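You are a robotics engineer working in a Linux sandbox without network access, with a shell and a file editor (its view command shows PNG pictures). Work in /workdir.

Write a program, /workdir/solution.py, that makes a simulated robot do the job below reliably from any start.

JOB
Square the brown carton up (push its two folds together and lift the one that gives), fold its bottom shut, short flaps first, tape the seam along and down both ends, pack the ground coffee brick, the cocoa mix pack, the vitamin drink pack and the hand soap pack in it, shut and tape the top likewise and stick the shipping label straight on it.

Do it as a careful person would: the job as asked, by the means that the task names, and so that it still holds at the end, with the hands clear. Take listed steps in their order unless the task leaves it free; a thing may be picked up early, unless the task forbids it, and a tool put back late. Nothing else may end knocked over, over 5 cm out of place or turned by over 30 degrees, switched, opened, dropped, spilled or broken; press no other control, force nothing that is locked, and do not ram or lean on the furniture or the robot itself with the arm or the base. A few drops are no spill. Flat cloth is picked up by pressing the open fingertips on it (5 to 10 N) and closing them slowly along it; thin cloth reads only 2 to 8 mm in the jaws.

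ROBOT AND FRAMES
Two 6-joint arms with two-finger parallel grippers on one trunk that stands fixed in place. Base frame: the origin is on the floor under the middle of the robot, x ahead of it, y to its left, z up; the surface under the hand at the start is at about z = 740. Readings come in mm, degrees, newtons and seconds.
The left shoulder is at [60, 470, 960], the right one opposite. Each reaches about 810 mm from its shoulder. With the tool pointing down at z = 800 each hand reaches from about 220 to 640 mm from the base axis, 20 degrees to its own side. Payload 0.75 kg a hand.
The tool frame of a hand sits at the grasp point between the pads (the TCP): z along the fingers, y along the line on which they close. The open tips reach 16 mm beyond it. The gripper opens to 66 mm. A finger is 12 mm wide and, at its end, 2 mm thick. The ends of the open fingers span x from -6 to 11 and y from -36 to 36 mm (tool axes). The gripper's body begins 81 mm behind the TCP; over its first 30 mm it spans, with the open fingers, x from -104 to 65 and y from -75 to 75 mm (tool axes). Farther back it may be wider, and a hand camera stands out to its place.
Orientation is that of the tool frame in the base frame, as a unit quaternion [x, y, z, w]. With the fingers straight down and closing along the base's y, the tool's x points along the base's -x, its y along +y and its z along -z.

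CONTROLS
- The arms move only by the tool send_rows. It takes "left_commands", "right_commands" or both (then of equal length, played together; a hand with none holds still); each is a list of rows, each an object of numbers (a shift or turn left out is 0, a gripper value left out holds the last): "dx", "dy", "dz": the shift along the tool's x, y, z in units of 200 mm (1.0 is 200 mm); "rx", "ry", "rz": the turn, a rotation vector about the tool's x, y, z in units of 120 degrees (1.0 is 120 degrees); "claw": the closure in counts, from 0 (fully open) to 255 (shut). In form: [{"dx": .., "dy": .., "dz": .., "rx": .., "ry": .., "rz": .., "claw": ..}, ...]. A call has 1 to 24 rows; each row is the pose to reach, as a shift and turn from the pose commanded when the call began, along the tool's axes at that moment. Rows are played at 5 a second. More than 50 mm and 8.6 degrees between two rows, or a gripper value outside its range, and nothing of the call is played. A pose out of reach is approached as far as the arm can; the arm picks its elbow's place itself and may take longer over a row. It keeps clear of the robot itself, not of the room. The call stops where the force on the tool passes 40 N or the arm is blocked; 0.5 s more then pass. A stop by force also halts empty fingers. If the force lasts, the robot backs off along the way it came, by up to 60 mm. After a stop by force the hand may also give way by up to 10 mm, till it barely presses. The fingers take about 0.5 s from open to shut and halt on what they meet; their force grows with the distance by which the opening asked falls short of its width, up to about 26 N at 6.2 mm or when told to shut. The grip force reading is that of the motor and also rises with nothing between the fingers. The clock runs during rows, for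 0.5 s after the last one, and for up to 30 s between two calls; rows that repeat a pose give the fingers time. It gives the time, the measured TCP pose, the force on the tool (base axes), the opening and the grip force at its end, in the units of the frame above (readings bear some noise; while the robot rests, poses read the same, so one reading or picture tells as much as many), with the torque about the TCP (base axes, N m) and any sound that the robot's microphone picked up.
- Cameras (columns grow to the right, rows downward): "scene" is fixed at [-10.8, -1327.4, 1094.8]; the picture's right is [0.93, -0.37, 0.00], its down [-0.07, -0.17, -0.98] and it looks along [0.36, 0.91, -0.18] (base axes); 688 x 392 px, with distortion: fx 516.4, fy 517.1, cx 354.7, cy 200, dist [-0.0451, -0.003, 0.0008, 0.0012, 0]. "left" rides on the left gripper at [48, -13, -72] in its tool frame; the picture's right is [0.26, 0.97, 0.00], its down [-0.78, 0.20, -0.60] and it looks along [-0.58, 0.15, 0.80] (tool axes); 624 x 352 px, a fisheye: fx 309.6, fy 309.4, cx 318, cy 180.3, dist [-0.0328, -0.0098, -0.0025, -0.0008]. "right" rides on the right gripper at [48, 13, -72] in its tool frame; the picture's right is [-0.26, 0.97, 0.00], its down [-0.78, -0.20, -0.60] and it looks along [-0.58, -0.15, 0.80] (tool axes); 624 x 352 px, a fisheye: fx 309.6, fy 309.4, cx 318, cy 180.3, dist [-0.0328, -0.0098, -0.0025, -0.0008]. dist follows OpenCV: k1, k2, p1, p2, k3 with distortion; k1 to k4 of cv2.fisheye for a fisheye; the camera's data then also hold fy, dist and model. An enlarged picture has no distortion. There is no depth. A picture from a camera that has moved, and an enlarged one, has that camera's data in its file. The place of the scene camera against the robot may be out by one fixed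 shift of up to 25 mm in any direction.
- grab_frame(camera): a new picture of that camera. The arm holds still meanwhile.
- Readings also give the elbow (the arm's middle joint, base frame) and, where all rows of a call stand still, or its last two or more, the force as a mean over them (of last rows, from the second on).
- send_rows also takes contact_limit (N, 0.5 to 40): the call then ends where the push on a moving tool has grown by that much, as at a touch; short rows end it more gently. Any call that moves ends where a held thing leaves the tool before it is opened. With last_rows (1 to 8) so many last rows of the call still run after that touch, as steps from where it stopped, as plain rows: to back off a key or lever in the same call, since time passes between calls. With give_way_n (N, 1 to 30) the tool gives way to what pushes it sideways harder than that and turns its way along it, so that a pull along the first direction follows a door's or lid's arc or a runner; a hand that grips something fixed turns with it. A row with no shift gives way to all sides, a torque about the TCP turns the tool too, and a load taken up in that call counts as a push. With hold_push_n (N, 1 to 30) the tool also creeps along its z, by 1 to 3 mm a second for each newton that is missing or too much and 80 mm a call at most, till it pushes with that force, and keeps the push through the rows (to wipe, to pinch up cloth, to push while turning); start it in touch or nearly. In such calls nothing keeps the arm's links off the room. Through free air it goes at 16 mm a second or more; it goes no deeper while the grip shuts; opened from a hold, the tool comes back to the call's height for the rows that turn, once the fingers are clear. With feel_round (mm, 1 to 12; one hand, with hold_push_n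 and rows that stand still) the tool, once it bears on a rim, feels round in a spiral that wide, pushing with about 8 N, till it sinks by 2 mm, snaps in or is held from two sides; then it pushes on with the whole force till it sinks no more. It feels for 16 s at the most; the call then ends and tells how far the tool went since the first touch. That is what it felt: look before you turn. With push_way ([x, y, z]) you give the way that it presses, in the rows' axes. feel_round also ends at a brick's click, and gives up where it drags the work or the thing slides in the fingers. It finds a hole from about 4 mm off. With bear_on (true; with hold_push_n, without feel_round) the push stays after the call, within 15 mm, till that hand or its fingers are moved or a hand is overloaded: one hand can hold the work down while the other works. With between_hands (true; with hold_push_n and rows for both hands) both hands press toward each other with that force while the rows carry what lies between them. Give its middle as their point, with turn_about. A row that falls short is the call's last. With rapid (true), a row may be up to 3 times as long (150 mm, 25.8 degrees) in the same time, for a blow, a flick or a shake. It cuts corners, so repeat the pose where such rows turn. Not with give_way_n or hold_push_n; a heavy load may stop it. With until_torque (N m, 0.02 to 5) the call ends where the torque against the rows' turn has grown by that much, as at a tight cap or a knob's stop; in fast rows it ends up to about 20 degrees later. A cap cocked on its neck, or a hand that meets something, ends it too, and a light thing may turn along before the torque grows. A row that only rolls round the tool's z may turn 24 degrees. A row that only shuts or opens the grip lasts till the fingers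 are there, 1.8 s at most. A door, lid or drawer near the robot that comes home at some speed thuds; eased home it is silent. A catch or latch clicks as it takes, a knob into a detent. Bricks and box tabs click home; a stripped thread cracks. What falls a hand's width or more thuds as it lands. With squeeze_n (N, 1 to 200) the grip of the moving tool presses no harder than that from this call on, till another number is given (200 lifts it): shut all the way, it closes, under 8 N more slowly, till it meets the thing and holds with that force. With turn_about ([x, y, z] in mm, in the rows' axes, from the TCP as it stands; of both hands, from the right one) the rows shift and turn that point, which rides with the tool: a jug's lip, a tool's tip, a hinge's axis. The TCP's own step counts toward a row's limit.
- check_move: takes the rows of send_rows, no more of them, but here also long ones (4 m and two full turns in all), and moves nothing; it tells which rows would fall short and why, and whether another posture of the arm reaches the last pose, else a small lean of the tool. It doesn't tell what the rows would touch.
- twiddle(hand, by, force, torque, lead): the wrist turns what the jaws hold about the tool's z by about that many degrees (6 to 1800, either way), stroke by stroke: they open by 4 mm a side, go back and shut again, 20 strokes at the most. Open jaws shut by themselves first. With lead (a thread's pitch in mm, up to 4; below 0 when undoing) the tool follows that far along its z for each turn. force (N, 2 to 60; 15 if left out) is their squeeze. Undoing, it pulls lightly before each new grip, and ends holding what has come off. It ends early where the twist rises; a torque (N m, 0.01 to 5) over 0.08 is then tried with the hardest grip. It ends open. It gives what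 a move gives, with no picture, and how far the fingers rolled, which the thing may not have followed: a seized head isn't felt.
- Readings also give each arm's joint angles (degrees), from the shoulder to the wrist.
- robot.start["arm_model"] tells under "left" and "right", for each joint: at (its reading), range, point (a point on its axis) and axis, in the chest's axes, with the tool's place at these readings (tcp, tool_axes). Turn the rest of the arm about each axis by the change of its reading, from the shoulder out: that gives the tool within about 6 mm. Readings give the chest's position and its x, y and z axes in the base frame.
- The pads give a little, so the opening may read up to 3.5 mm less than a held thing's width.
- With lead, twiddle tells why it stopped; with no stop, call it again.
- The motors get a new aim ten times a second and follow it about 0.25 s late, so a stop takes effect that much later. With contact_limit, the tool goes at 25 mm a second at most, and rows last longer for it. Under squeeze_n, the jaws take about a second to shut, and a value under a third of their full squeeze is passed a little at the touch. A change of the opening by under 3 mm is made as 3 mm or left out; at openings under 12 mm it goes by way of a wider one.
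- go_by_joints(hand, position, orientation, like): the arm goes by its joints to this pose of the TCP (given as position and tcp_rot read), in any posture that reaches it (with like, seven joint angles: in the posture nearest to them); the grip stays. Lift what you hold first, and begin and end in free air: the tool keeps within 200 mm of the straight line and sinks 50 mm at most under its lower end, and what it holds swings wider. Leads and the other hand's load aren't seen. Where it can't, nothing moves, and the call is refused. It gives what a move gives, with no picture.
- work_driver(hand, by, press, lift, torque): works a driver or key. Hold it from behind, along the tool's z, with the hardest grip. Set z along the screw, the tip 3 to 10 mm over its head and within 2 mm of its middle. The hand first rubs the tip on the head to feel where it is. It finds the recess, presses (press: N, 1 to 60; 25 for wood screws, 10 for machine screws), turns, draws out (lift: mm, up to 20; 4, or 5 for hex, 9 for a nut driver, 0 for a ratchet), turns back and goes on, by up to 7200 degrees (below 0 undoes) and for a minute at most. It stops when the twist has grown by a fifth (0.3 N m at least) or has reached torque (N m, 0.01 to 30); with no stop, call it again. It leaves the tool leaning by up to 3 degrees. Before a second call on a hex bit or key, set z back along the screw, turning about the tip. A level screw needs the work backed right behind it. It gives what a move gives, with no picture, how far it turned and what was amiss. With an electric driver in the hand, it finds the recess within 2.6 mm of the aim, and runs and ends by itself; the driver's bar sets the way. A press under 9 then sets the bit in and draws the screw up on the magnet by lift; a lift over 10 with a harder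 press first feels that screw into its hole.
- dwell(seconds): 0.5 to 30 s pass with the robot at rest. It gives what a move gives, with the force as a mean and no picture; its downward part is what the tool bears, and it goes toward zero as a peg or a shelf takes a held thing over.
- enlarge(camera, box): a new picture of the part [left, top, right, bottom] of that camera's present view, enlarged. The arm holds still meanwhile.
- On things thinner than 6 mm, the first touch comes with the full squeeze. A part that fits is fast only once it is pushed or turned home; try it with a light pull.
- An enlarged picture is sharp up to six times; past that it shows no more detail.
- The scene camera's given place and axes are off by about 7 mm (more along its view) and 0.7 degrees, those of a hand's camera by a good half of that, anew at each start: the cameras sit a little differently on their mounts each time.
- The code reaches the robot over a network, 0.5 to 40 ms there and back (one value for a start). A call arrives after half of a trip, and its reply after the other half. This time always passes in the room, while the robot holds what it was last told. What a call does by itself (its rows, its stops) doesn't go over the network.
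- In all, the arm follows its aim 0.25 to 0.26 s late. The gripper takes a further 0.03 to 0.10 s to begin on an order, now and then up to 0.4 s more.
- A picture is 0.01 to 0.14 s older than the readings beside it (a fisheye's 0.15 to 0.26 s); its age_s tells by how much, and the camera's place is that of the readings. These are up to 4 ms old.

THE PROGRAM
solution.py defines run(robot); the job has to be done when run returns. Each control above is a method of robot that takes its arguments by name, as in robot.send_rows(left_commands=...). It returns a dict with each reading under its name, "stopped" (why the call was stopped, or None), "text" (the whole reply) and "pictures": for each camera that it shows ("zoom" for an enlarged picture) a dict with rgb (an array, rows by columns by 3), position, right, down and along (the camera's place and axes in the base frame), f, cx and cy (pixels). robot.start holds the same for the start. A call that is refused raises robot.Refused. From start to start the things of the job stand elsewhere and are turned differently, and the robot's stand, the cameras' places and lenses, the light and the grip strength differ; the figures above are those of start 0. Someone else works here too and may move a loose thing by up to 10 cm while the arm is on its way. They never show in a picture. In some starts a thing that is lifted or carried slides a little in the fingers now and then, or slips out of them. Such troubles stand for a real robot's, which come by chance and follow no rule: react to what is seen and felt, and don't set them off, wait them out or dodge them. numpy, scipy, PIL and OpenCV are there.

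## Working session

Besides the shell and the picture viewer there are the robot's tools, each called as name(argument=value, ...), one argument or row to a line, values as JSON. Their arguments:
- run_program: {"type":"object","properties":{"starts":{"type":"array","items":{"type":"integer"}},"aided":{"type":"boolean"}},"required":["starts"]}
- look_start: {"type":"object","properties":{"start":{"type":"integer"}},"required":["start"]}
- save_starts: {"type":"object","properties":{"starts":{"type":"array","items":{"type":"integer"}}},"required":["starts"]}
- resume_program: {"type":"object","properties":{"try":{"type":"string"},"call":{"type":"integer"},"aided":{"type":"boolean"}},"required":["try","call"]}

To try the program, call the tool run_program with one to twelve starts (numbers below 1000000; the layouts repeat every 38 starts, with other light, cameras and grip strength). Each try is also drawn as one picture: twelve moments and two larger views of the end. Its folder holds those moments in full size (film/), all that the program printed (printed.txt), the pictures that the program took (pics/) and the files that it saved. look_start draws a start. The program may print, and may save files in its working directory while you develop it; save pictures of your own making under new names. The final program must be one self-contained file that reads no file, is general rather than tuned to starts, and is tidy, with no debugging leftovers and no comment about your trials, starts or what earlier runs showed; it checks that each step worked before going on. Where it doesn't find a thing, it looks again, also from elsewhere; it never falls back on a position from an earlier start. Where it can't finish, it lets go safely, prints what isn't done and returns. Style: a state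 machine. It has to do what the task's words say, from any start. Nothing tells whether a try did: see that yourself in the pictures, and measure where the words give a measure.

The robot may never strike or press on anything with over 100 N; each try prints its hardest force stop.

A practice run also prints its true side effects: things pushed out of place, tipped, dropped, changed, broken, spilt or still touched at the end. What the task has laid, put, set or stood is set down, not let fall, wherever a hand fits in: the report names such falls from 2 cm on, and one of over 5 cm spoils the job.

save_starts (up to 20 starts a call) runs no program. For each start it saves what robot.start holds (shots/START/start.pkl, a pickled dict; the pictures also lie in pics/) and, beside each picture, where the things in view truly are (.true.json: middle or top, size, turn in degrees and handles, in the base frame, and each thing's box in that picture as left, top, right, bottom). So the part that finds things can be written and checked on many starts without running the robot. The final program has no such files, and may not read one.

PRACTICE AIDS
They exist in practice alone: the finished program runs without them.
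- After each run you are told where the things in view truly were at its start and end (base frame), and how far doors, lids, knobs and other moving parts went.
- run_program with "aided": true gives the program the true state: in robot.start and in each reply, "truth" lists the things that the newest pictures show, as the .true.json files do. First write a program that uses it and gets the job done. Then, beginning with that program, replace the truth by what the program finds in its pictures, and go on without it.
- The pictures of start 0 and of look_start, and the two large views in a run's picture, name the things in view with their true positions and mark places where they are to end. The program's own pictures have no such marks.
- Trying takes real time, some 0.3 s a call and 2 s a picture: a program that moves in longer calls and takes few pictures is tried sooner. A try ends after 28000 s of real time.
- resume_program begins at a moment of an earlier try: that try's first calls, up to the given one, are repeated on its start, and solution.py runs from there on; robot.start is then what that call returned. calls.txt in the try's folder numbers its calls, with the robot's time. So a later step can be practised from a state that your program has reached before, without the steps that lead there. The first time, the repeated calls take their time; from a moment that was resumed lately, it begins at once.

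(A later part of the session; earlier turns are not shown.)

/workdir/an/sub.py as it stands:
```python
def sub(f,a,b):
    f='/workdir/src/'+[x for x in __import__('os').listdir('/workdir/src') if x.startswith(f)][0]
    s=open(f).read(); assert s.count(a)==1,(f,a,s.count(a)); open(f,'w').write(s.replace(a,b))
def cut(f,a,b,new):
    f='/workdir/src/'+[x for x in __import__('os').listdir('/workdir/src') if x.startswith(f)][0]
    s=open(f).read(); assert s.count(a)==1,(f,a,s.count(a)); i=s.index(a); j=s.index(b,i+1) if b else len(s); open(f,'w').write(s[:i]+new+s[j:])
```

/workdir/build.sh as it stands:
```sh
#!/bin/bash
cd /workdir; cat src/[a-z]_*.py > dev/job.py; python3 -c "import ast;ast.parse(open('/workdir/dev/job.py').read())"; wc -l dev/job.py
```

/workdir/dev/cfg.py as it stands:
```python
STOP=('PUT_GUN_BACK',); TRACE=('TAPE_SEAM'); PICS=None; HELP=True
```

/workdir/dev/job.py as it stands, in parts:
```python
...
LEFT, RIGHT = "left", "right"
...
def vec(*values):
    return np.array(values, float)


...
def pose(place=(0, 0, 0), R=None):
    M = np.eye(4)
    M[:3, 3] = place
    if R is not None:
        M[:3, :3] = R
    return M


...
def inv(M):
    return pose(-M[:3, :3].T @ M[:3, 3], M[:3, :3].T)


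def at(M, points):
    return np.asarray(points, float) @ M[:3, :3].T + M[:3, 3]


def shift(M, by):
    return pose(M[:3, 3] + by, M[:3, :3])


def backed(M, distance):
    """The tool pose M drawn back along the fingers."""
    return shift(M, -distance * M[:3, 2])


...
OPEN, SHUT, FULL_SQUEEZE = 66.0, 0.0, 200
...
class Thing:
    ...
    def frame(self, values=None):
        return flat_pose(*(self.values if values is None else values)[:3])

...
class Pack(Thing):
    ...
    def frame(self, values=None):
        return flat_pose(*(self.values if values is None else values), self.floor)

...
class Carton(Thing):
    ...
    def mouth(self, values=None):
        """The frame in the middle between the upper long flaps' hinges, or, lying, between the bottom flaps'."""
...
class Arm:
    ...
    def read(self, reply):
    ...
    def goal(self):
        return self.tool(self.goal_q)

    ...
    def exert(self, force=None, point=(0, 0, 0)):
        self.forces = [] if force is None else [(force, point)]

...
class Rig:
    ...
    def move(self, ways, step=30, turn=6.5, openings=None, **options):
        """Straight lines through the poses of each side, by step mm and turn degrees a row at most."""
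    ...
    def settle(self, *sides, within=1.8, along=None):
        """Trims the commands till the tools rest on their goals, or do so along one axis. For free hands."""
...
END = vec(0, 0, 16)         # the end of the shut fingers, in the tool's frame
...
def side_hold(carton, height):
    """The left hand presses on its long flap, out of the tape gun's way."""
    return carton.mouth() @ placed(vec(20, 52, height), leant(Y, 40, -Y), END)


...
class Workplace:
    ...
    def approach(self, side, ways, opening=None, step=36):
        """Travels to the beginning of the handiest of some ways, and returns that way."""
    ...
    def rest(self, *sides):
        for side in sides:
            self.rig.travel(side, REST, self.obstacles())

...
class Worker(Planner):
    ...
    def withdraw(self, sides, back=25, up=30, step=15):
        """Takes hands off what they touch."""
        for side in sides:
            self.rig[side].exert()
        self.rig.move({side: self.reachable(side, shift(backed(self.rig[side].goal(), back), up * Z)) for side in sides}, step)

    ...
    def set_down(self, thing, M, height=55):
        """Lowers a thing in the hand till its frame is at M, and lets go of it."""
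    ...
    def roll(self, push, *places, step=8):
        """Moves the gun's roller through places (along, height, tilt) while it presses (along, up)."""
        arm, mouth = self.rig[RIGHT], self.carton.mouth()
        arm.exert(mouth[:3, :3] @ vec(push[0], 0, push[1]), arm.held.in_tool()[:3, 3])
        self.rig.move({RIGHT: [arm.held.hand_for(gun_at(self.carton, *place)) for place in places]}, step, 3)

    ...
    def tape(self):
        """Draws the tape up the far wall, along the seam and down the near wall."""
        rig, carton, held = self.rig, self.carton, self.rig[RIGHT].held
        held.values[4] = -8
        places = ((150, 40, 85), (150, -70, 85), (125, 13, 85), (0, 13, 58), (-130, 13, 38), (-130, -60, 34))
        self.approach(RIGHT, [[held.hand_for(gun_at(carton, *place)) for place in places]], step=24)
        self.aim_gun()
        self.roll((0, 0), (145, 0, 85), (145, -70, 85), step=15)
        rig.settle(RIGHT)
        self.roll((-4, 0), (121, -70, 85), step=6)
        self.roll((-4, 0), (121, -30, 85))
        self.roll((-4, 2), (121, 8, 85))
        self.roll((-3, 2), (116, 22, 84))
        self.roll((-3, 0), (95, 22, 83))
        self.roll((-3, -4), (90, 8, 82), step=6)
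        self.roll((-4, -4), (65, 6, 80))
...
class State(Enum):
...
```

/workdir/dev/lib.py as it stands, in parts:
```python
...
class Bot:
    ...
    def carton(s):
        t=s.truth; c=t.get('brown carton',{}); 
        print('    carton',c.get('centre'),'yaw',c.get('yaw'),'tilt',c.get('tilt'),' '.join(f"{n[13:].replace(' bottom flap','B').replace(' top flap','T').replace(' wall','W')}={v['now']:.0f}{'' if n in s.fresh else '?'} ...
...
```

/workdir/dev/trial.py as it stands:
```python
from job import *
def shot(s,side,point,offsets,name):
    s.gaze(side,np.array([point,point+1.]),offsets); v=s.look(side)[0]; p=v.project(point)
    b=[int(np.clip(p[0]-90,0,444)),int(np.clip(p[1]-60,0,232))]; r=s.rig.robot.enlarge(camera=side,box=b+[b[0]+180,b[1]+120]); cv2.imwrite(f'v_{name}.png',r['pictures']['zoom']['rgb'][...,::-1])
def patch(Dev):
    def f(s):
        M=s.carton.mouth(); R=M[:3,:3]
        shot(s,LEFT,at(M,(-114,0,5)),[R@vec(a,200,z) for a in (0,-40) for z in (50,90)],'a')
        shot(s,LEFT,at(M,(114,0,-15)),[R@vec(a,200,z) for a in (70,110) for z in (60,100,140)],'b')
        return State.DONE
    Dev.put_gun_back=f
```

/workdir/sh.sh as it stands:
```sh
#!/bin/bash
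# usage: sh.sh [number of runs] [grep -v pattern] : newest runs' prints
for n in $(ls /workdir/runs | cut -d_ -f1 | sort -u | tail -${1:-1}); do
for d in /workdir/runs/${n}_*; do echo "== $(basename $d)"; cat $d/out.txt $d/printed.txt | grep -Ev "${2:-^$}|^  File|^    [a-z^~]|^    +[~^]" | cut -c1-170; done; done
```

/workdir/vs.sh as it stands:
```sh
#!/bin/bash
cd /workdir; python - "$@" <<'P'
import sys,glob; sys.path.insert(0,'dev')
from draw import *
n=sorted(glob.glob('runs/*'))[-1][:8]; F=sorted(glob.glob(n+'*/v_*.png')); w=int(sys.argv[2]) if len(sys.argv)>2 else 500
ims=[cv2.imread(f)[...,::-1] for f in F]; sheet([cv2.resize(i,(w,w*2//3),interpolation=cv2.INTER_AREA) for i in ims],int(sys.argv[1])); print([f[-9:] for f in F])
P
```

resume_program(
  try="076_start13",
  call=323,
  aided=true,
)

```text
start 13: the program ran to its end; ended at 579 s after 4 calls; force stops 0; side effects: wj gun is still touched; picture: runs/077_start13/film.png
truly, at the start (base frame, mm): brown carton middle [380.0, -203.0, 742.0], turned 23.0 degrees; ground coffee brick middle [338.0, 23.0, 760.0], turned 2.0 degrees; brown carton inside top [398.0, -244.0, 818.0], turned 23.0 degrees; cocoa mix pack middle [322.0, 152.0, 758.0], turned -155.0 degrees; vitamin drink pack middle [494.0, 144.0, 755.0], turned 96.0 degrees; hand soap pack middle [437.0, 304.0, 755.0], turned -178.0 degrees; shipping label middle [603.0, 86.0, 815.0], turned -110.0 degrees; brown carton left wall middle [348.0, -216.0, 748.0], turned to 2.0 degrees (shut 90.0, open 0.0); brown carton left bottom flap middle [381.0, -295.0, 748.0], turned to 0.0 degrees (shut 90.0, open 0.0); brown carton front bottom flap middle [415.0, -285.0, 742.0], turned to 0.0 degrees (shut 90.0, open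 0.0); brown carton left top flap middle [315.0, -138.0, 748.0], turned to 0.0 degrees (shut 90.0, open 0.0); brown carton back wall middle [518.0, -144.0, 751.0], turned to 178.0 degrees (shut 90.0, open 0.0); brown carton front top flap middle [346.0, -121.0, 742.0], turned to 0.0 degrees (shut 90.0, open 0.0); brown carton back bottom flap middle [553.0, -226.0, 751.0], turned to 0.0 degrees (shut 90.0, open 0.0); brown carton back top flap middle [484.0, -62.0, 751.0], turned to 0.0 degrees (shut 90.0, open 0.0); brown carton right bottom flap middle [584.0, -209.0, 744.0], turned to -0.0 degrees (shut 90.0, open 0.0)
truly, at the end (base frame, mm): brown carton middle [419.0, -8.0, 866.0], turned 166.0 degrees; ground coffee brick middle [555.0, 326.0, 760.0], turned 0.0 degrees; cocoa mix pack middle [316.0, 329.0, 758.0], turned -179.0 degrees; vitamin drink pack middle [494.0, 144.0, 755.0], turned 96.0 degrees; hand soap pack middle [437.0, 304.0, 755.0], turned -178.0 degrees; shipping label middle [603.0, 86.0, 815.0], turned -110.0 degrees; red tape gun middle [187.0, -44.0, 1103.0], turned -29.0 degrees; brown carton right bottom flap middle [329.0, -65.0, 915.0], turned to 87.2 degrees (shut 90.0, open 0.0); brown carton front bottom flap middle [412.0, -38.0, 940.0], turned to 52.7 degrees (shut 90.0, open 0.0); brown carton right wall middle [292.0, -56.0, 866.0], turned to 89.9 degrees (shut 90.0, open 0.0); brown carton back bottom flap middle [389.0, -128.0, 940.0], turned to 52.6 degrees (shut 90.0, open 0.0); brown carton right top flap middle [292.0, -55.0, 782.0], turned to 0.0 degrees (shut 90.0, open 0.0); brown carton left bottom flap middle [472.0, -101.0, 915.0], turned to 87.2 degrees (shut 90.0, open 0.0); brown carton front top flap middle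 [419.0, -9.0, 778.0], turned to 1.9 degrees (shut 90.0, open 0.0); brown carton back wall middle [382.0, -157.0, 866.0], turned to 90.1 degrees (shut 90.0, open 0.0); brown carton left wall middle [509.0, -110.0, 866.0], turned to 89.9 degrees (shut 90.0, open 0.0)
truly, parts that move: brown carton left wall turns from 90 (shut) to 0 (open) degrees: 2 at the start, 2 to 90.2 on the way, 89.9 at the end; brown carton left bottom flap turns from 90 (shut) to 0 (open) degrees: 0 at the start, 0 to 90 on the way, 87.2 at the end; brown carton front bottom flap turns from 90 (shut) to 0 (open) degrees: 0 at the start, 0 to 90.3 on the way, 52.7 at the end; brown carton left top flap turns from 90 (shut) to 0 (open) degrees: 0 at the start, 0 to 0.2 on the way, 0.2 at the end; brown carton back wall turns from 90 (shut) to 0 (open) degrees: 178 at the start, 89.8 to 178 on the way, 90.1 at the end; brown carton front top flap turns from 90 (shut) to 0 (open) degrees: 0 at the start, 0 to 1.9 on the way, 1.9 at the end; brown carton back bottom flap turns from 90 (shut) to 0 (open) degrees: 0 at the start, 0 to 90.3 on the way, 52.6 at the end; brown carton back top flap turns from 90 (shut) to 0 (open) degrees: 0 at the start, 0 to 4.8 on the way, 1.2 at the end
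```

```bash
cd /workdir && ./sh.sh; ./vs.sh 2 560
```

```text
== 077_start13
2.0 from /workdir/runs/076_start13/ck/0323_PUT_GUN_BACK_t575.pkl
323 t=575 PUT_GUN_BACK
r/dev/job.py", line 1921, in step
job.Trouble: the left arm cannot reach its work
['3/v_a.png']
```

View /workdir/pics/s.png

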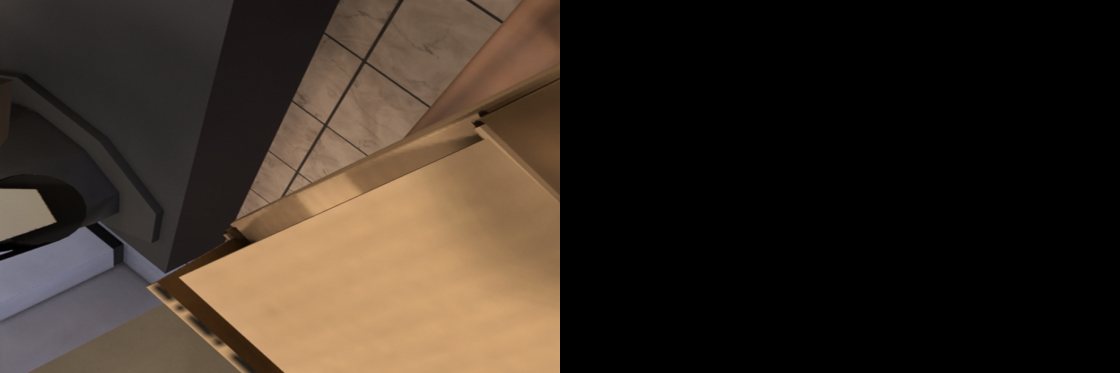

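```bash
cd /workdir
python - <<'E'
import sys; sys.path.insert(0,'an')
from sub import *
cut('h',"        self.roll((0, 0), (145, 0, 85), (145, -70, 85), step=15)",None,'''        self.roll((0, 0), (145, 0, 85), (145, -60, 85), step=15)
        rig.settle(RIGHT)
        self.roll((-4, 0), (121, -60, 85), step=6)
        self.roll((-4, 0), (121, -30, 85))
        self.roll((-4, 0), (121, 4, 85))
        self.roll((-3, -1), (119, 14, 85), step=5)
        self.roll((-1, -3), (112, 18, 85), step=5)
        self.roll((0, -4), (102, 12, 84), step=5)
        self.roll((-1, -4), (70, 8, 82))
        held.taken = held.taken @ pose((at(inv(carton.mouth()), held.frame()[:3, 3])[2] - 13) * X)
        rig[LEFT].exert()
        rig.move({LEFT: shift(backed(rig[LEFT].goal(), 25), 25 * Z)}, 12)
        way = self.approach(LEFT, [[side_hold(carton, 35), side_hold(carton, 3)]], SHUT)
        rig[LEFT].exert(-9 * Z, END)
        rig.move({LEFT: way[1]}, 7)
        self.roll((-1, -4), (0, 9, 76))
        self.roll((-1, -4), (-70, 9, 70))
        self.roll((-1, -4), (-105, 9, 66))
        self.roll((0, -3), (-119, 9, 64), step=4)
        self.roll((1, -2), (-125, 6, 61), step=4)
        self.roll((2, -1), (-125, -2, 56), step=4)
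        self.roll((3, -1), (-122, -12, 46), step=4)
        self.roll((3, -1), (-122, -30, 37), step=6)
        self.roll((3, -1), (-122, -45, 36), step=6)
        self.roll((3, -1), (-122, -60, 36), step=6)
        self.roll((0, 0), (-140, -55, 36), step=15)
        self.roll((0, 0), (-150, 20, 40), step=15)
        self.roll((0, 0), (-150, 80, 45), step=15)
        self.withdraw([LEFT], 40, 30)
''')
E
python - <<'E'
s=open('/workdir/dev/trial.py').read()
s=s[:s.index('def patch')]+'''def patch(Dev):
    def f(s):
        M=s.carton.mouth(); R=M[:3,:3]
        shot(s,LEFT,at(M,(-114,0,-15)),[R@vec(a,170,z) for a in (-100,-140) for z in (50,90,130)],'a')
        s.rest(LEFT); s.rig[RIGHT].held.values[:]=0; s.set_down(s.gun,s.gun.frame())
        shot(s,RIGHT,at(M,(114,0,-15)),[R@vec(a,-190,z) for a in (50,80,110) for z in (30,60,100,140)],'b')
        return State.DONE
    Dev.put_gun_back=f
'''
open('/workdir/dev/trial.py','w').write(s)
E
./build.sh; echo "STOP=(); TRACE=('TAPE_SEAM','PUT_GUN_BACK'); PICS=None; HELP=True" > dev/cfg.py
```

```text
2022 dev/job.py
```

resume_program(
  try="075_start13",
  call=282,
  aided=true,
)

```text
start 13: the program ran to its end; ended at 597 s after 54 calls; force stops 0; side effects: none; picture: runs/078_start13/film.png
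truly, at the start (base frame, mm): brown carton middle [380.0, -203.0, 742.0], turned 23.0 degrees; ground coffee brick middle [338.0, 23.0, 760.0], turned 2.0 degrees; brown carton inside top [398.0, -244.0, 818.0], turned 23.0 degrees; cocoa mix pack middle [322.0, 152.0, 758.0], turned -155.0 degrees; vitamin drink pack middle [494.0, 144.0, 755.0], turned 96.0 degrees; hand soap pack middle [437.0, 304.0, 755.0], turned -178.0 degrees; shipping label middle [603.0, 86.0, 815.0], turned -110.0 degrees; brown carton left wall middle [348.0, -216.0, 748.0], turned to 2.0 degrees (shut 90.0, open 0.0); brown carton left bottom flap middle [381.0, -295.0, 748.0], turned to 0.0 degrees (shut 90.0, open 0.0); brown carton front bottom flap middle [415.0, -285.0, 742.0], turned to 0.0 degrees (shut 90.0, open 0.0); brown carton left top flap middle [315.0, -138.0, 748.0], turned to 0.0 degrees (shut 90.0, open 0.0); brown carton back wall middle [518.0, -144.0, 751.0], turned to 178.0 degrees (shut 90.0, open 0.0); brown carton front top flap middle [346.0, -121.0, 742.0], turned to 0.0 degrees (shut 90.0, open 0.0); brown carton back bottom flap middle [553.0, -226.0, 751.0], turned to 0.0 degrees (shut 90.0, open 0.0); brown carton back top flap middle [484.0, -62.0, 751.0], turned to 0.0 degrees (shut 90.0, open 0.0); brown carton right bottom flap middle [584.0, -209.0, 744.0], turned to -0.0 degrees (shut 90.0, open 0.0)
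truly, at the end (base frame, mm): brown carton middle [367.0, 9.0, 866.0], turned 166.0 degrees; ground coffee brick middle [555.0, 326.0, 760.0], turned 0.0 degrees; vitamin drink pack middle [494.0, 144.0, 755.0], turned 96.0 degrees; hand soap pack middle [437.0, 304.0, 755.0], turned -178.0 degrees; shipping label middle [603.0, 86.0, 815.0], turned -110.0 degrees; brown carton left wall middle [453.0, -93.0, 866.0], turned to 87.4 degrees (shut 90.0, open 0.0); brown carton left bottom flap middle [416.0, -81.0, 914.0], turned to 88.8 degrees (shut 90.0, open 0.0); brown carton back bottom flap middle [329.0, -113.0, 946.0], turned to 41.9 degrees (shut 90.0, open 0.0); brown carton back wall middle [322.0, -138.0, 866.0], turned to 92.6 degrees (shut 90.0, open 0.0); brown carton left top flap middle [453.0, -93.0, 782.0], turned to 0.2 degrees (shut 90.0, open 0.0); brown carton front bottom flap middle [359.0, -20.0, 940.0], turned to 53.1 degrees (shut 90.0, open 0.0); brown carton back top flap middle [322.0, -137.0, 778.0], turned to 0.7 degrees (shut 90.0, open 0.0); brown carton right bottom flap middle [273.0, -47.0, 914.0], turned to 88.5 degrees (shut 90.0, open 0.0); red tape gun middle [549.0, -479.0, 769.0], turned 11.0 degrees; brown carton front top flap middle [367.0, 8.0, 778.0], turned to 1.4 degrees (shut 90.0, open 0.0); carton leaflet middle [829.0, -226.0, 873.0], turned -92.0 degrees
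truly, parts that move: brown carton left wall turns from 90 (shut) to 0 (open) degrees: 2 at the start, 2 to 89.9 on the way, 87.4 at the end; brown carton left bottom flap turns from 90 (shut) to 0 (open) degrees: 0 at the start, 0 to 90 on the way, 88.8 at the end; brown carton front bottom flap turns from 90 (shut) to 0 (open) degrees: 0 at the start, 0 to 90.3 on the way, 53.1 at the end; brown carton left top flap turns from 90 (shut) to 0 (open) degrees: 0 at the start, 0 to 0.2 on the way, 0.2 at the end; brown carton back wall turns from 90 (shut) to 0 (open) degrees: 178 at the start, 90.1 to 178 on the way, 92.6 at the end; brown carton front top flap turns from 90 (shut) to 0 (open) degrees: 0 at the start, 0 to 1.4 on the way, 1.4 at the end; brown carton back bottom flap turns from 90 (shut) to 0 (open) degrees: 0 at the start, 0 to 90.3 on the way, 41.9 at the end; brown carton back top flap turns from 90 (shut) to 0 (open) degrees: 0 at the start, 0 to 4.8 on the way, 0.7 at the end
```

```bash
cd /workdir && ./sh.sh | sed 's/ T\[.*//'; ./vs.sh 2 560
```

```text
== 078_start13
0.3 from /workdir/runs/076_start13/ck/0282_TAPE_SEAM_t506.pkl
282 t=506 TAPE_SEAM
  283 roller [427,-378,16] true [430,-384,11] turn [0,2,0] lag[185,-240,-122] F[-7,-3,-6] w22 
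  284 roller [150,2,42] true [155,3,37] turn [0,2,0] lag[0,2,2] F[-7,-6,-8] w22 
  285 roller [142,2,32] true [145,2,28] turn [0,2,0] lag[2,1,0] F[8,6,-1] w22 
  286 roller [140,0,31] true [143,0,27] turn [0,2,0] lag[0,0,-1] F[4,3,-3] w22 
   aim 0.9458186611688384 -2.0
  289 roller [144,0,-56] true [146,-1,-60] turn [0,1,0] lag[-2,0,4] F[1,1,-2] w22 
  290 roller [145,1,-62] true [148,-1,-66] turn [0,1,0] lag[0,1,-2] F[-5,-5,-5] w22 
  291 roller [145,-1,-61] true [148,-2,-65] turn [0,1,0] lag[0,0,-1] F[-2,-1,-6] w22 
  292 roller [118,-1,-61] true [126,-1,-66] turn [0,1,1] lag[0,-1,-2] F[11,5,-4] w22 
  293 roller [117,1,-34] true [126,0,-38] turn [0,1,2] lag[0,1,-4] F[4,0,-7] w22 
  294 roller [117,1,0] true [127,1,-6] turn [0,2,2] lag[-1,1,-5] F[0,-4,-7] w22 
  295 roller [112,2,9] true [121,2,5] turn [0,1,2] lag[-2,3,-5] F[2,0,-5] w22 
  296 roller [112,-2,10] true [122,-2,5] turn [0,2,2] lag[2,0,-8] F[8,6,-1] w22 
  297 roller [112,-4,10] true [121,-5,5] turn [0,1,2] lag[6,-2,-2] F[8,5,2] w22 
   ! 298 heard: rip
  298 roller [94,-8,9] true [121,-8,6] turn [0,2,7] lag[13,-6,1] F[13,5,1] w24 
   ! 299 heard: rip
  299 l[-65,5,46] lag[0,-2,-2] F[0,-2,-3] w66 
  300 l[10,101,58] lag[-11,46,25] F[-7,3,-2] w0 
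  301 l[21,52,34] lag[1,0,-1] F[-7,3,-1] w0 
  302 l[21,50,4] lag[1,-1,1] F[3,-2,18] w0 
   ! 303 heard: rip
  303 roller [7,-1,12] true [50,-4,9] turn [0,0,11] lag[3,-1,3] F[3,5,3] w25 
  304 roller [-66,0,8] true [-30,-6,5] turn [0,-1,9] lag[3,1,-2] F[4,4,1] w24 
   ! 305 heard: snap
  305 roller [-104,-3,6] true [-68,-7,6] turn [0,-1,9] lag[1,0,-3] F[2,5,-1] w24 
  306 roller [-114,-2,6] true [-81,-8,6] turn [0,-1,7] lag[4,0,-4] F[3,6,-4] w23 
  307 roller [-116,0,8] true [-85,-5,9] turn [0,-1,7] lag[5,1,1] F[1,0,0] w23 
  308 roller [-111,-1,4] true [-81,-9,6] turn [0,-2,7] lag[8,1,3] F[2,1,1] w23 
  309 roller [-109,2,1] true [-82,-9,7] turn [1,-3,6] lag[5,2,7] F[-1,1,3] w23 
  310 roller [-104,6,-3] true [-73,10,13] turn [0,1,8] lag[6,4,15] F[2,8,7] w24 
  311 roller [-104,11,-8] true [-72,16,14] turn [0,2,10] lag[2,6,20] F[0,9,10] w24 
  312 roller [-106,15,-19] true [-71,26,13] turn [0,3,12] lag[-1,8,23] F[-3,10,12] w26 
  313 roller [-125,10,-25] true [-85,20,12] turn [0,2,14] lag[2,5,16] F[3,-1,5] w27 
  314 roller [-145,2,20] true [-128,6,13] turn [0,3,1] lag[3,2,-1] F[-1,2,-7] w22 
  315 roller [-147,0,80] true [-133,4,70] turn [0,3,0] lag[2,1,0] F[-1,0,-6] w22 
  316 l[20,79,63] lag[0,1,-1] F[-1,1,-3] w0 
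316 t=567 PUT_GUN_BACK
  317 l[-174,96,57] lag[2,-1,0] F[5,-2,1] w66 
  321 l[-85,473,136] lag[2,-1,-1] F[0,0,-3] w66 
  322 roller [397,-231,30] true [421,-221,-6] turn [-3,15,0] lag[19,141,80] F[1,0,-4] w22 
  323 roller [384,-337,-91] true [397,-337,-136] turn [-3,16,0] lag[5,-2,1] F[1,0,-3] w22 
  324 roller [380,-334,-94] true [392,-334,-139] turn [-3,15,0] lag[1,-1,-2] F[4,1,-6] w22 
  325 roller [378,-333,-95] true [391,-333,-141] turn [-3,16,0] lag[-1,0,-1] F[4,0,-7] w22 
  327 see tape g BAD 0/13 [0,0,0,0,0,0] by [0,0,0,0,0,0] err[-9,9,8]
  328 roller [380,-331,-129] true [395,-330,-147] turn [-1,7,-1] lag[1,1,3] F[-1,0,0] w22 
  329 roller [380,-333,-132] true [393,-331,-146] turn [-1,5,0] lag[0,1,1] F[0,0,-1] w22 
  330 roller [379,-333,-147] true [392,-332,-147] turn [0,1,0] lag[-1,0,1] F[-2,0,0] w22 
  331 r[210,-377,-174] lag[-2,-2,-2] F[-2,0,1] w42 
  332 r[189,-387,-131] lag[-1,-1,-2] F[3,1,-3] w42 
  333 r[146,-101,36] lag[-1,0,-4] F[1,0,1] w66 
['3/v_a.png', '3/v_b.png']
```

View /workdir/pics/s.png

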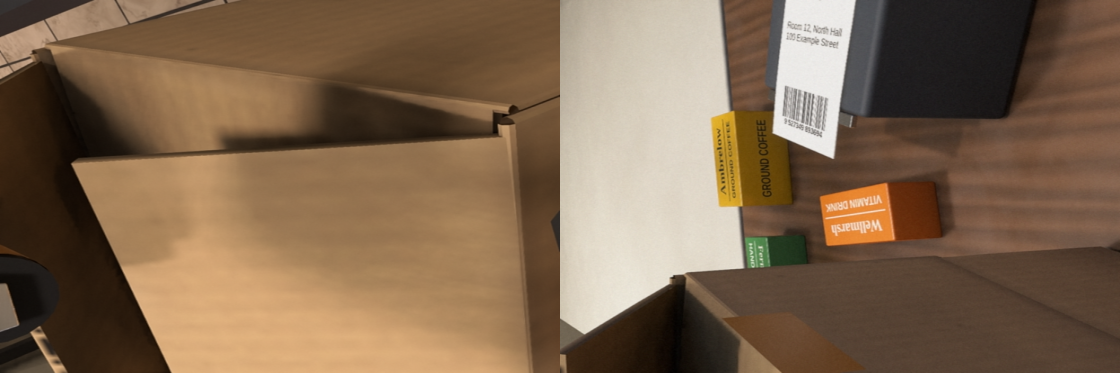

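```bash
cd /workdir
python - <<'E'
import sys; sys.path.insert(0,'an')
from sub import *
cut('h',"        self.roll((0, 0), (145, 0, 85), (145, -60, 85), step=15)","        held.taken =",'''        self.roll((0, 0), (145, 0, 85), (145, -48, 85), step=15)
        rig.settle(RIGHT)
        self.roll((-4, 0), (121, -48, 85), step=6)
        self.roll((-4, 1), (121, 8, 85), step=6)
        self.roll((-2, 1), (119, 30, 85), step=6)
        self.roll((0, 0), (96, 32, 84), step=6)
        self.roll((-1, -4), (92, 12, 83), step=6)
        self.roll((-1, -4), (65, 10, 82), step=6)
''')
cut('h',"        self.roll((-1, -4), (0, 9, 76))","        self.withdraw([LEFT], 40, 30)",'''        self.roll((-1, -4), (0, 9, 77))
        self.roll((-1, -4), (-70, 9, 72))
        self.roll((-1, -4), (-112, 9, 68))
        self.roll((-1, -2), (-128, 9, 66), step=4)
        self.roll((0, 0), (-142, 6, 62), step=4)
        self.roll((0, 0), (-140, -2, 46), step=6)
        rig.settle(RIGHT)
        self.roll((3, 0), (-122, -2, 44), step=5)
        self.roll((3, -1), (-122, -22, 37), step=5)
        self.roll((3, -1), (-122, -48, 36), step=5)
        self.roll((0, 0), (-142, -42, 36), step=15)
        self.roll((0, 0), (-150, 20, 40), step=15)
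        self.roll((0, 0), (-150, 80, 45), step=15)
''')
E
./build.sh; echo "STOP=(); TRACE=('TAPE_SEAM',); PICS=None; HELP=True" > dev/cfg.py
```

```text
2021 dev/job.py
```

resume_program(
  try="075_start13",
  call=282,
  aided=true,
)

```text
start 13: the program ran to its end; ended at 598 s after 53 calls; force stops 0; side effects: none; picture: runs/079_start13/film.png
truly, at the start (base frame, mm): brown carton middle [380.0, -203.0, 742.0], turned 23.0 degrees; ground coffee brick middle [338.0, 23.0, 760.0], turned 2.0 degrees; brown carton inside top [398.0, -244.0, 818.0], turned 23.0 degrees; cocoa mix pack middle [322.0, 152.0, 758.0], turned -155.0 degrees; vitamin drink pack middle [494.0, 144.0, 755.0], turned 96.0 degrees; hand soap pack middle [437.0, 304.0, 755.0], turned -178.0 degrees; shipping label middle [603.0, 86.0, 815.0], turned -110.0 degrees; brown carton left wall middle [348.0, -216.0, 748.0], turned to 2.0 degrees (shut 90.0, open 0.0); brown carton left bottom flap middle [381.0, -295.0, 748.0], turned to 0.0 degrees (shut 90.0, open 0.0); brown carton front bottom flap middle [415.0, -285.0, 742.0], turned to 0.0 degrees (shut 90.0, open 0.0); brown carton left top flap middle [315.0, -138.0, 748.0], turned to 0.0 degrees (shut 90.0, open 0.0); brown carton back wall middle [518.0, -144.0, 751.0], turned to 178.0 degrees (shut 90.0, open 0.0); brown carton front top flap middle [346.0, -121.0, 742.0], turned to 0.0 degrees (shut 90.0, open 0.0); brown carton back bottom flap middle [553.0, -226.0, 751.0], turned to 0.0 degrees (shut 90.0, open 0.0); brown carton back top flap middle [484.0, -62.0, 751.0], turned to 0.0 degrees (shut 90.0, open 0.0); brown carton right bottom flap middle [584.0, -209.0, 744.0], turned to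 -0.0 degrees (shut 90.0, open 0.0)
truly, at the end (base frame, mm): brown carton middle [419.0, -13.0, 866.0], turned 166.0 degrees; ground coffee brick middle [555.0, 326.0, 760.0], turned 0.0 degrees; brown carton inside top [400.0, -87.0, 911.0], turned 166.0 degrees; vitamin drink pack middle [494.0, 144.0, 755.0], turned 96.0 degrees; shipping label middle [603.0, 86.0, 815.0], turned -110.0 degrees; brown carton left bottom flap middle [469.0, -103.0, 913.0], turned to 90.0 degrees (shut 90.0, open 0.0); brown carton left wall middle [506.0, -114.0, 866.0], turned to 88.0 degrees (shut 90.0, open 0.0); brown carton back bottom flap middle [386.0, -123.0, 917.0], turned to 90.2 degrees (shut 90.0, open 0.0); brown carton back wall middle [376.0, -160.0, 866.0], turned to 92.0 degrees (shut 90.0, open 0.0); brown carton front bottom flap middle [409.0, -50.0, 917.0], turned to 90.3 degrees (shut 90.0, open 0.0); brown carton left top flap middle [506.0, -114.0, 782.0], turned to 0.2 degrees (shut 90.0, open 0.0); brown carton back top flap middle [377.0, -160.0, 778.0], turned to 1.5 degrees (shut 90.0, open 0.0); brown carton right bottom flap middle [326.0, -70.0, 913.0], turned to 90.0 degrees (shut 90.0, open 0.0); brown carton right wall middle [289.0, -59.0, 866.0], turned to 88.0 degrees (shut 90.0, open 0.0); brown carton front top flap middle [419.0, -12.0, 778.0], turned to -0.7 degrees (shut 90.0, open 0.0); red tape gun middle [533.0, -482.0, 769.0], turned 11.0 degrees
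truly, parts that move: brown carton left wall turns from 90 (shut) to 0 (open) degrees: 2 at the start, 2 to 88.1 on the way, 88 at the end; brown carton left bottom flap turns from 90 (shut) to 0 (open) degrees: 0 at the start, 0 to 90 on the way, 90 at the end; brown carton front bottom flap turns from 90 (shut) to 0 (open) degrees: 0 at the start, 0 to 90.3 on the way, 90.3 at the end; brown carton left top flap turns from 90 (shut) to 0 (open) degrees: 0 at the start, 0 to 0.2 on the way, 0.2 at the end; brown carton back wall turns from 90 (shut) to 0 (open) degrees: 178 at the start, 91.9 to 178 on the way, 92 at the end; brown carton front top flap turns from 90 (shut) to 0 (open) degrees: 0 at the start, -0.7 to 0 on the way, -0.7 at the end; brown carton back bottom flap turns from 90 (shut) to 0 (open) degrees: 0 at the start, 0 to 90.3 on the way, 90.2 at the end; brown carton back top flap turns from 90 (shut) to 0 (open) degrees: 0 at the start, 0 to 6.4 on the way, 1.5 at the end
```

```bash
cd /workdir && ./sh.sh | sed 's/ T\[.*//'; ./vs.sh 2 560
```

```text
== 079_start13
0.3 from /workdir/runs/078_start13/ck/0282_TAPE_SEAM_t506.pkl
282 t=506 TAPE_SEAM
  283 roller [427,-378,16] true [429,-385,12] turn [0,1,0] lag[186,-241,-123] F[-7,-3,-6] w22 
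  284 roller [150,3,42] true [154,1,38] turn [0,1,0] lag[0,2,2] F[-7,-6,-8] w22 
  285 roller [142,2,32] true [145,2,28] turn [0,2,0] lag[2,1,0] F[8,6,-1] w22 
  286 roller [140,1,32] true [144,-1,28] turn [0,1,0] lag[0,0,0] F[8,6,0] w22 
   aim 0.9534133573373158 -1.0
  289 roller [144,1,-46] true [147,-1,-50] turn [0,1,0] lag[-1,0,2] F[4,4,-2] w22 
  290 roller [144,0,-46] true [146,0,-50] turn [0,2,0] lag[-1,0,2] F[-7,-5,-7] w22 
  291 roller [145,0,-49] true [148,-2,-53] turn [0,1,0] lag[0,0,-1] F[-4,-4,-5] w22 
  292 roller [118,1,-50] true [126,1,-54] turn [0,2,2] lag[0,1,-2] F[11,5,-4] w22 
   ! 293 heard: rip, rip
  293 roller [114,4,8] true [123,4,4] turn [0,2,2] lag[-3,3,0] F[-3,-5,-5] w22 
  294 roller [112,4,31] true [116,5,27] turn [0,2,0] lag[-4,3,1] F[-6,-6,-8] w22 
  295 roller [98,2,29] true [103,2,24] turn [0,2,1] lag[3,2,-4] F[7,6,-2] w22 
   ! 296 heard: rip
  296 roller [91,0,17] true [96,3,13] turn [0,2,0] lag[-1,0,5] F[5,5,5] w22 
   ! 297 heard: rip
  297 roller [66,1,17] true [69,2,13] turn [0,2,0] lag[-1,0,7] F[5,4,5] w22 
  298 l[-66,6,46] lag[-1,-1,-2] F[-1,0,-2] w66 
  299 l[11,102,58] lag[-10,47,25] F[-7,4,-3] w0 
  300 l[22,54,34] lag[2,2,-1] F[-6,2,-1] w0 
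  301 l[19,53,4] lag[-1,1,1] F[1,-1,19] w0 
   ! 302 heard: rip, rip
  302 roller [-1,0,12] true [2,2,13] turn [0,2,0] lag[-1,0,3] F[3,4,3] w22 
   ! 303 heard: rip, rip
  303 roller [-71,0,12] true [-68,3,13] turn [0,2,0] lag[-1,0,3] F[2,4,4] w22 
   ! 304 heard: rip
  304 roller [-112,2,11] true [-107,6,13] turn [0,2,1] lag[-1,1,2] F[2,4,3] w22 
  305 roller [-134,0,7] true [-131,4,8] turn [0,2,0] lag[-2,1,-1] F[0,3,-3] w22 
  306 roller [-141,1,7] true [-136,4,8] turn [0,1,1] lag[0,1,0] F[1,0,-2] w22 
  307 roller [-139,2,-2] true [-136,5,0] turn [0,1,0] lag[0,3,-1] F[-1,1,-2] w22 
  308 roller [-139,0,-4] true [-136,4,-1] turn [0,2,0] lag[0,0,-2] F[0,5,-3] w22 
  309 roller [-139,-1,-2] true [-136,3,0] turn [0,2,0] lag[0,-1,-1] F[-1,4,-6] w22 
  310 roller [-121,0,5] true [-119,1,6] turn [0,1,0] lag[-1,-2,5] F[-6,4,0] w22 
  311 roller [-123,10,1] true [-120,3,5] turn [0,-2,0] lag[-7,2,17] F[-9,3,10] w22 
   ! 312 heard: rip
  312 roller [-122,-2,-47] true [-126,-11,-49] turn [1,-3,-2] lag[0,-2,1] F[-4,0,-1] w22 
  313 roller [-141,0,-41] true [-146,-10,-43] turn [1,-3,-2] lag[0,0,1] F[3,-4,-4] w22 
  314 roller [-148,2,20] true [-150,-8,20] turn [1,-3,-2] lag[1,1,-1] F[0,-1,-7] w22 
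  315 roller [-149,1,83] true [-152,-10,83] turn [1,-3,-2] lag[0,-1,2] F[0,1,-8] w22 
  316 l[20,78,63] lag[0,1,-1] F[-2,0,-3] w0 
316 t=569 PUT_GUN_BACK
   ! 322 heard: snap
  326 see tape g BAD 4/20 [0,-1,-3,0,1,-1] by [0,-1,-3,0,1,-1] err[4,14,14]
['3/v_a.png', '3/v_b.png']
```

View /workdir/pics/s.png

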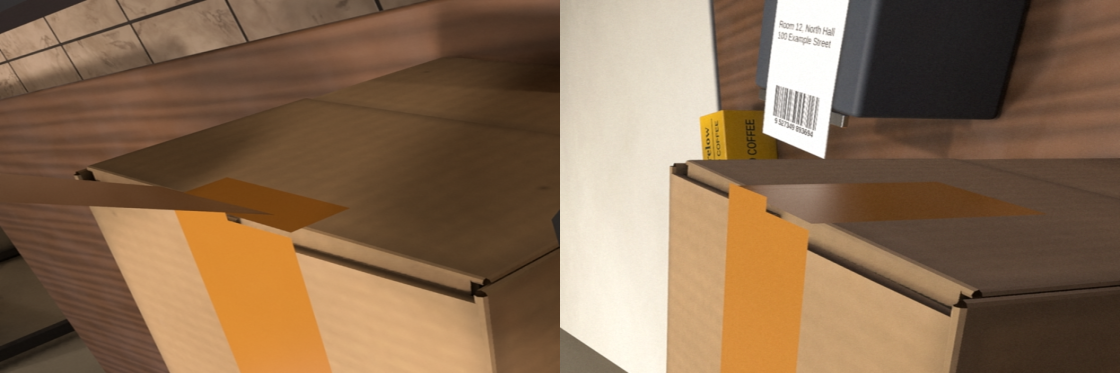

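```bash
cd /workdir && python - <<'E'
import sys; sys.path.insert(0,'an')
from sub import *
cut('h',"        self.roll((0, 0), (-142, 6, 62), step=4)","        self.withdraw([LEFT], 40, 30)",'''        self.roll((0, 0), (-142, 6, 62), (-140, -3, 44), step=6)
        self.roll((3, 0), (-122, -3, 42), step=5)
        self.roll((0, 0), (-138, -3, 40), (-138, -15, 38), step=6)
        self.roll((4, 0), (-119, -15, 37), step=5)
        self.roll((4, -1), (-119, -35, 36), step=5)
        self.roll((4, -1), (-119, -54, 36), step=5)
        self.roll((4, 0), (-122, -54, 48), step=5)
        self.roll((4, 0), (-126, -54, 60), step=5)
        self.roll((4, 0), (-130, -54, 68), step=5)
        self.roll((0, 0), (-150, -50, 55), step=15)
        self.roll((0, 0), (-155, 20, 50), step=15)
        self.roll((0, 0), (-155, 80, 50), step=15)
''')
E
./build.sh
```

```text
2024 dev/job.py
```

resume_program(
  try="075_start13",
  call=282,
  aided=true,
)

```text
start 13: the program ran to its end; ended at 605 s after 56 calls; force stops 0; side effects: none; picture: runs/080_start13/film.png
truly, at the start (base frame, mm): brown carton middle [380.0, -203.0, 742.0], turned 23.0 degrees; ground coffee brick middle [338.0, 23.0, 760.0], turned 2.0 degrees; brown carton inside top [398.0, -244.0, 818.0], turned 23.0 degrees; cocoa mix pack middle [322.0, 152.0, 758.0], turned -155.0 degrees; vitamin drink pack middle [494.0, 144.0, 755.0], turned 96.0 degrees; hand soap pack middle [437.0, 304.0, 755.0], turned -178.0 degrees; shipping label middle [603.0, 86.0, 815.0], turned -110.0 degrees; brown carton left wall middle [348.0, -216.0, 748.0], turned to 2.0 degrees (shut 90.0, open 0.0); brown carton left bottom flap middle [381.0, -295.0, 748.0], turned to 0.0 degrees (shut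 90.0, open 0.0); brown carton front bottom flap middle [415.0, -285.0, 742.0], turned to 0.0 degrees (shut 90.0, open 0.0); brown carton left top flap middle [315.0, -138.0, 748.0], turned to 0.0 degrees (shut 90.0, open 0.0); brown carton back wall middle [518.0, -144.0, 751.0], turned to 178.0 degrees (shut 90.0, open 0.0); brown carton front top flap middle [346.0, -121.0, 742.0], turned to 0.0 degrees (shut 90.0, open 0.0); brown carton back bottom flap middle [553.0, -226.0, 751.0], turned to 0.0 degrees (shut 90.0, open 0.0); brown carton back top flap middle [484.0, -62.0, 751.0], turned to 0.0 degrees (shut 90.0, open 0.0); brown carton right bottom flap middle [584.0, -209.0, 744.0], turned to -0.0 degrees (shut 90.0, open 0.0)
truly, at the end (base frame, mm): brown carton middle [420.0, -22.0, 866.0], turned 175.0 degrees; ground coffee brick middle [555.0, 326.0, 760.0], turned 0.0 degrees; cocoa mix pack middle [316.0, 329.0, 758.0], turned -179.0 degrees; vitamin drink pack middle [494.0, 144.0, 755.0], turned 96.0 degrees; shipping label middle [603.0, 86.0, 815.0], turned -110.0 degrees; brown carton back bottom flap middle [409.0, -144.0, 940.0], turned to 52.7 degrees (shut 90.0, open 0.0); brown carton left bottom flap middle [486.0, -105.0, 915.0], turned to 87.2 degrees (shut 90.0, open 0.0); brown carton back wall middle [406.0, -175.0, 866.0], turned to 90.1 degrees (shut 90.0, open 0.0); brown carton left wall middle [524.0, -109.0, 866.0], turned to 89.9 degrees (shut 90.0, open 0.0); brown carton front bottom flap middle [417.0, -52.0, 940.0], turned to 52.7 degrees (shut 90.0, open 0.0); brown carton back top flap middle [406.0, -174.0, 778.0], turned to 0.3 degrees (shut 90.0, open 0.0); brown carton left top flap middle [524.0, -109.0, 782.0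], turned to 0.2 degrees (shut 90.0, open 0.0); brown carton right bottom flap middle [339.0, -91.0, 915.0], turned to 87.2 degrees (shut 90.0, open 0.0); brown carton right wall middle [301.0, -88.0, 866.0], turned to 89.9 degrees (shut 90.0, open 0.0); red tape gun middle [535.0, -484.0, 769.0], turned 11.0 degrees; brown carton front top flap middle [420.0, -22.0, 778.0], turned to 1.2 degrees (shut 90.0, open 0.0)
truly, parts that move: brown carton left wall turns from 90 (shut) to 0 (open) degrees: 2 at the start, 2 to 92.4 on the way, 89.9 at the end; brown carton left bottom flap turns from 90 (shut) to 0 (open) degrees: 0 at the start, 0 to 90 on the way, 87.2 at the end; brown carton front bottom flap turns from 90 (shut) to 0 (open) degrees: 0 at the start, 0 to 90.3 on the way, 52.7 at the end; brown carton left top flap turns from 90 (shut) to 0 (open) degrees: 0 at the start, 0 to 0.2 on the way, 0.2 at the end; brown carton back wall turns from 90 (shut) to 0 (open) degrees: 178 at the start, 87.6 to 178 on the way, 90.1 at the end; brown carton front top flap turns from 90 (shut) to 0 (open) degrees: 0 at the start, 0 to 1.2 on the way, 1.2 at the end; brown carton back bottom flap turns from 90 (shut) to 0 (open) degrees: 0 at the start, 0 to 90.3 on the way, 52.7 at the end; brown carton back top flap turns from 90 (shut) to 0 (open) degrees: 0 at the start, 0 to 7.2 on the way, 0.3 at the end
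```

```bash
cd /workdir && ./sh.sh | sed 's/ T\[.*//' | tail -32; ./vs.sh 2 480
```

```text
  290 roller [144,1,-47] true [148,-1,-51] turn [0,1,0] lag[-1,1,1] F[-6,-5,-6] w22 
  291 roller [118,1,-48] true [124,-1,-53] turn [0,1,1] lag[0,0,-1] F[11,5,-3] w22 
   ! 292 heard: rip
  292 roller [112,5,10] true [121,4,5] turn [0,1,2] lag[-4,3,2] F[-2,-4,-4] w22 
  293 roller [109,4,31] true [113,5,26] turn [0,2,0] lag[-5,3,0] F[-6,-5,-7] w22 
  294 roller [97,0,30] true [100,13,20] turn [-1,6,0] lag[2,1,-2] F[7,5,-1] w22 
  295 roller [90,3,23] true [94,14,14] turn [-1,5,0] lag[-2,0,11] F[4,3,6] w22 
  296 roller [64,3,23] true [69,14,14] turn [-1,5,0] lag[-2,0,13] F[5,4,6] w22 
  297 l[-65,6,46] lag[0,-1,-1] F[0,1,-2] w66 
  298 l[11,101,57] lag[-10,46,25] F[-6,3,-2] w0 
  299 l[20,52,34] lag[0,0,-1] F[-7,3,-2] w0 
  300 l[18,50,4] lag[-2,-2,1] F[1,-1,19] w0 
   ! 301 heard: snap
  301 roller [-1,1,12] true [3,14,14] turn [-1,5,0] lag[-1,0,3] F[3,4,3] w22 
  302 roller [-71,2,12] true [-68,15,14] turn [-1,5,0] lag[-1,1,3] F[2,4,3] w22 
  303 roller [-121,-1,6] true [-118,12,8] turn [-1,5,0] lag[-3,0,-2] F[0,4,-2] w22 
  304 roller [-134,-1,7] true [-132,13,9] turn [-1,5,0] lag[-2,1,-1] F[0,4,-3] w22 
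  305 roller [-139,1,-2] true [-135,16,2] turn [-1,5,1] lag[1,2,1] F[1,0,-1] w22 
  306 roller [-115,4,7] true [-113,16,10] turn [-1,4,0] lag[0,3,5] F[-7,2,3] w22 
  307 roller [-136,1,-14] true [-134,14,-11] turn [-1,5,0] lag[1,2,1] F[0,1,-2] w22 
  308 roller [-111,-1,-11] true [-124,1,-22] turn [0,1,-6] lag[4,1,1] F[-4,5,-4] w23 
  309 roller [-111,-1,-32] true [-124,0,-45] turn [0,1,-6] lag[5,1,0] F[-2,2,-2] w23 
  310 roller [-111,-2,-51] true [-124,-3,-62] turn [0,0,-6] lag[5,0,0] F[-1,0,-2] w23 
  311 roller [-113,0,-49] true [-128,-5,-58] turn [0,-1,-6] lag[3,2,0] F[-3,0,-6] w23 
  312 roller [-120,3,-50] true [-142,-7,-56] turn [0,-2,-7] lag[-1,3,2] F[-6,0,-4] w23 
  313 roller [-128,4,-49] true [-151,-8,-51] turn [0,-3,-8] lag[-3,2,4] F[-8,2,-4] w24 
  314 roller [-147,1,-52] true [-171,-10,-60] turn [0,-3,-8] lag[2,2,-2] F[1,1,-3] w24 
  315 roller [-154,0,20] true [-175,-11,10] turn [1,-3,-8] lag[0,1,-1] F[0,0,-6] w24 
  316 roller [-156,2,79] true [-178,-10,70] turn [1,-3,-8] lag[-2,2,-1] F[0,0,-7] w24 
  317 l[22,78,63] lag[2,1,0] F[-1,1,-3] w0 
317 t=574 PUT_GUN_BACK
  328 see tape g BAD 9/21 [3,-1,-1,0,-1,-2] by [3,-1,-1,0,-1,-2] err[8,16,14]
['3/v_a.png', '3/v_b.png']
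```

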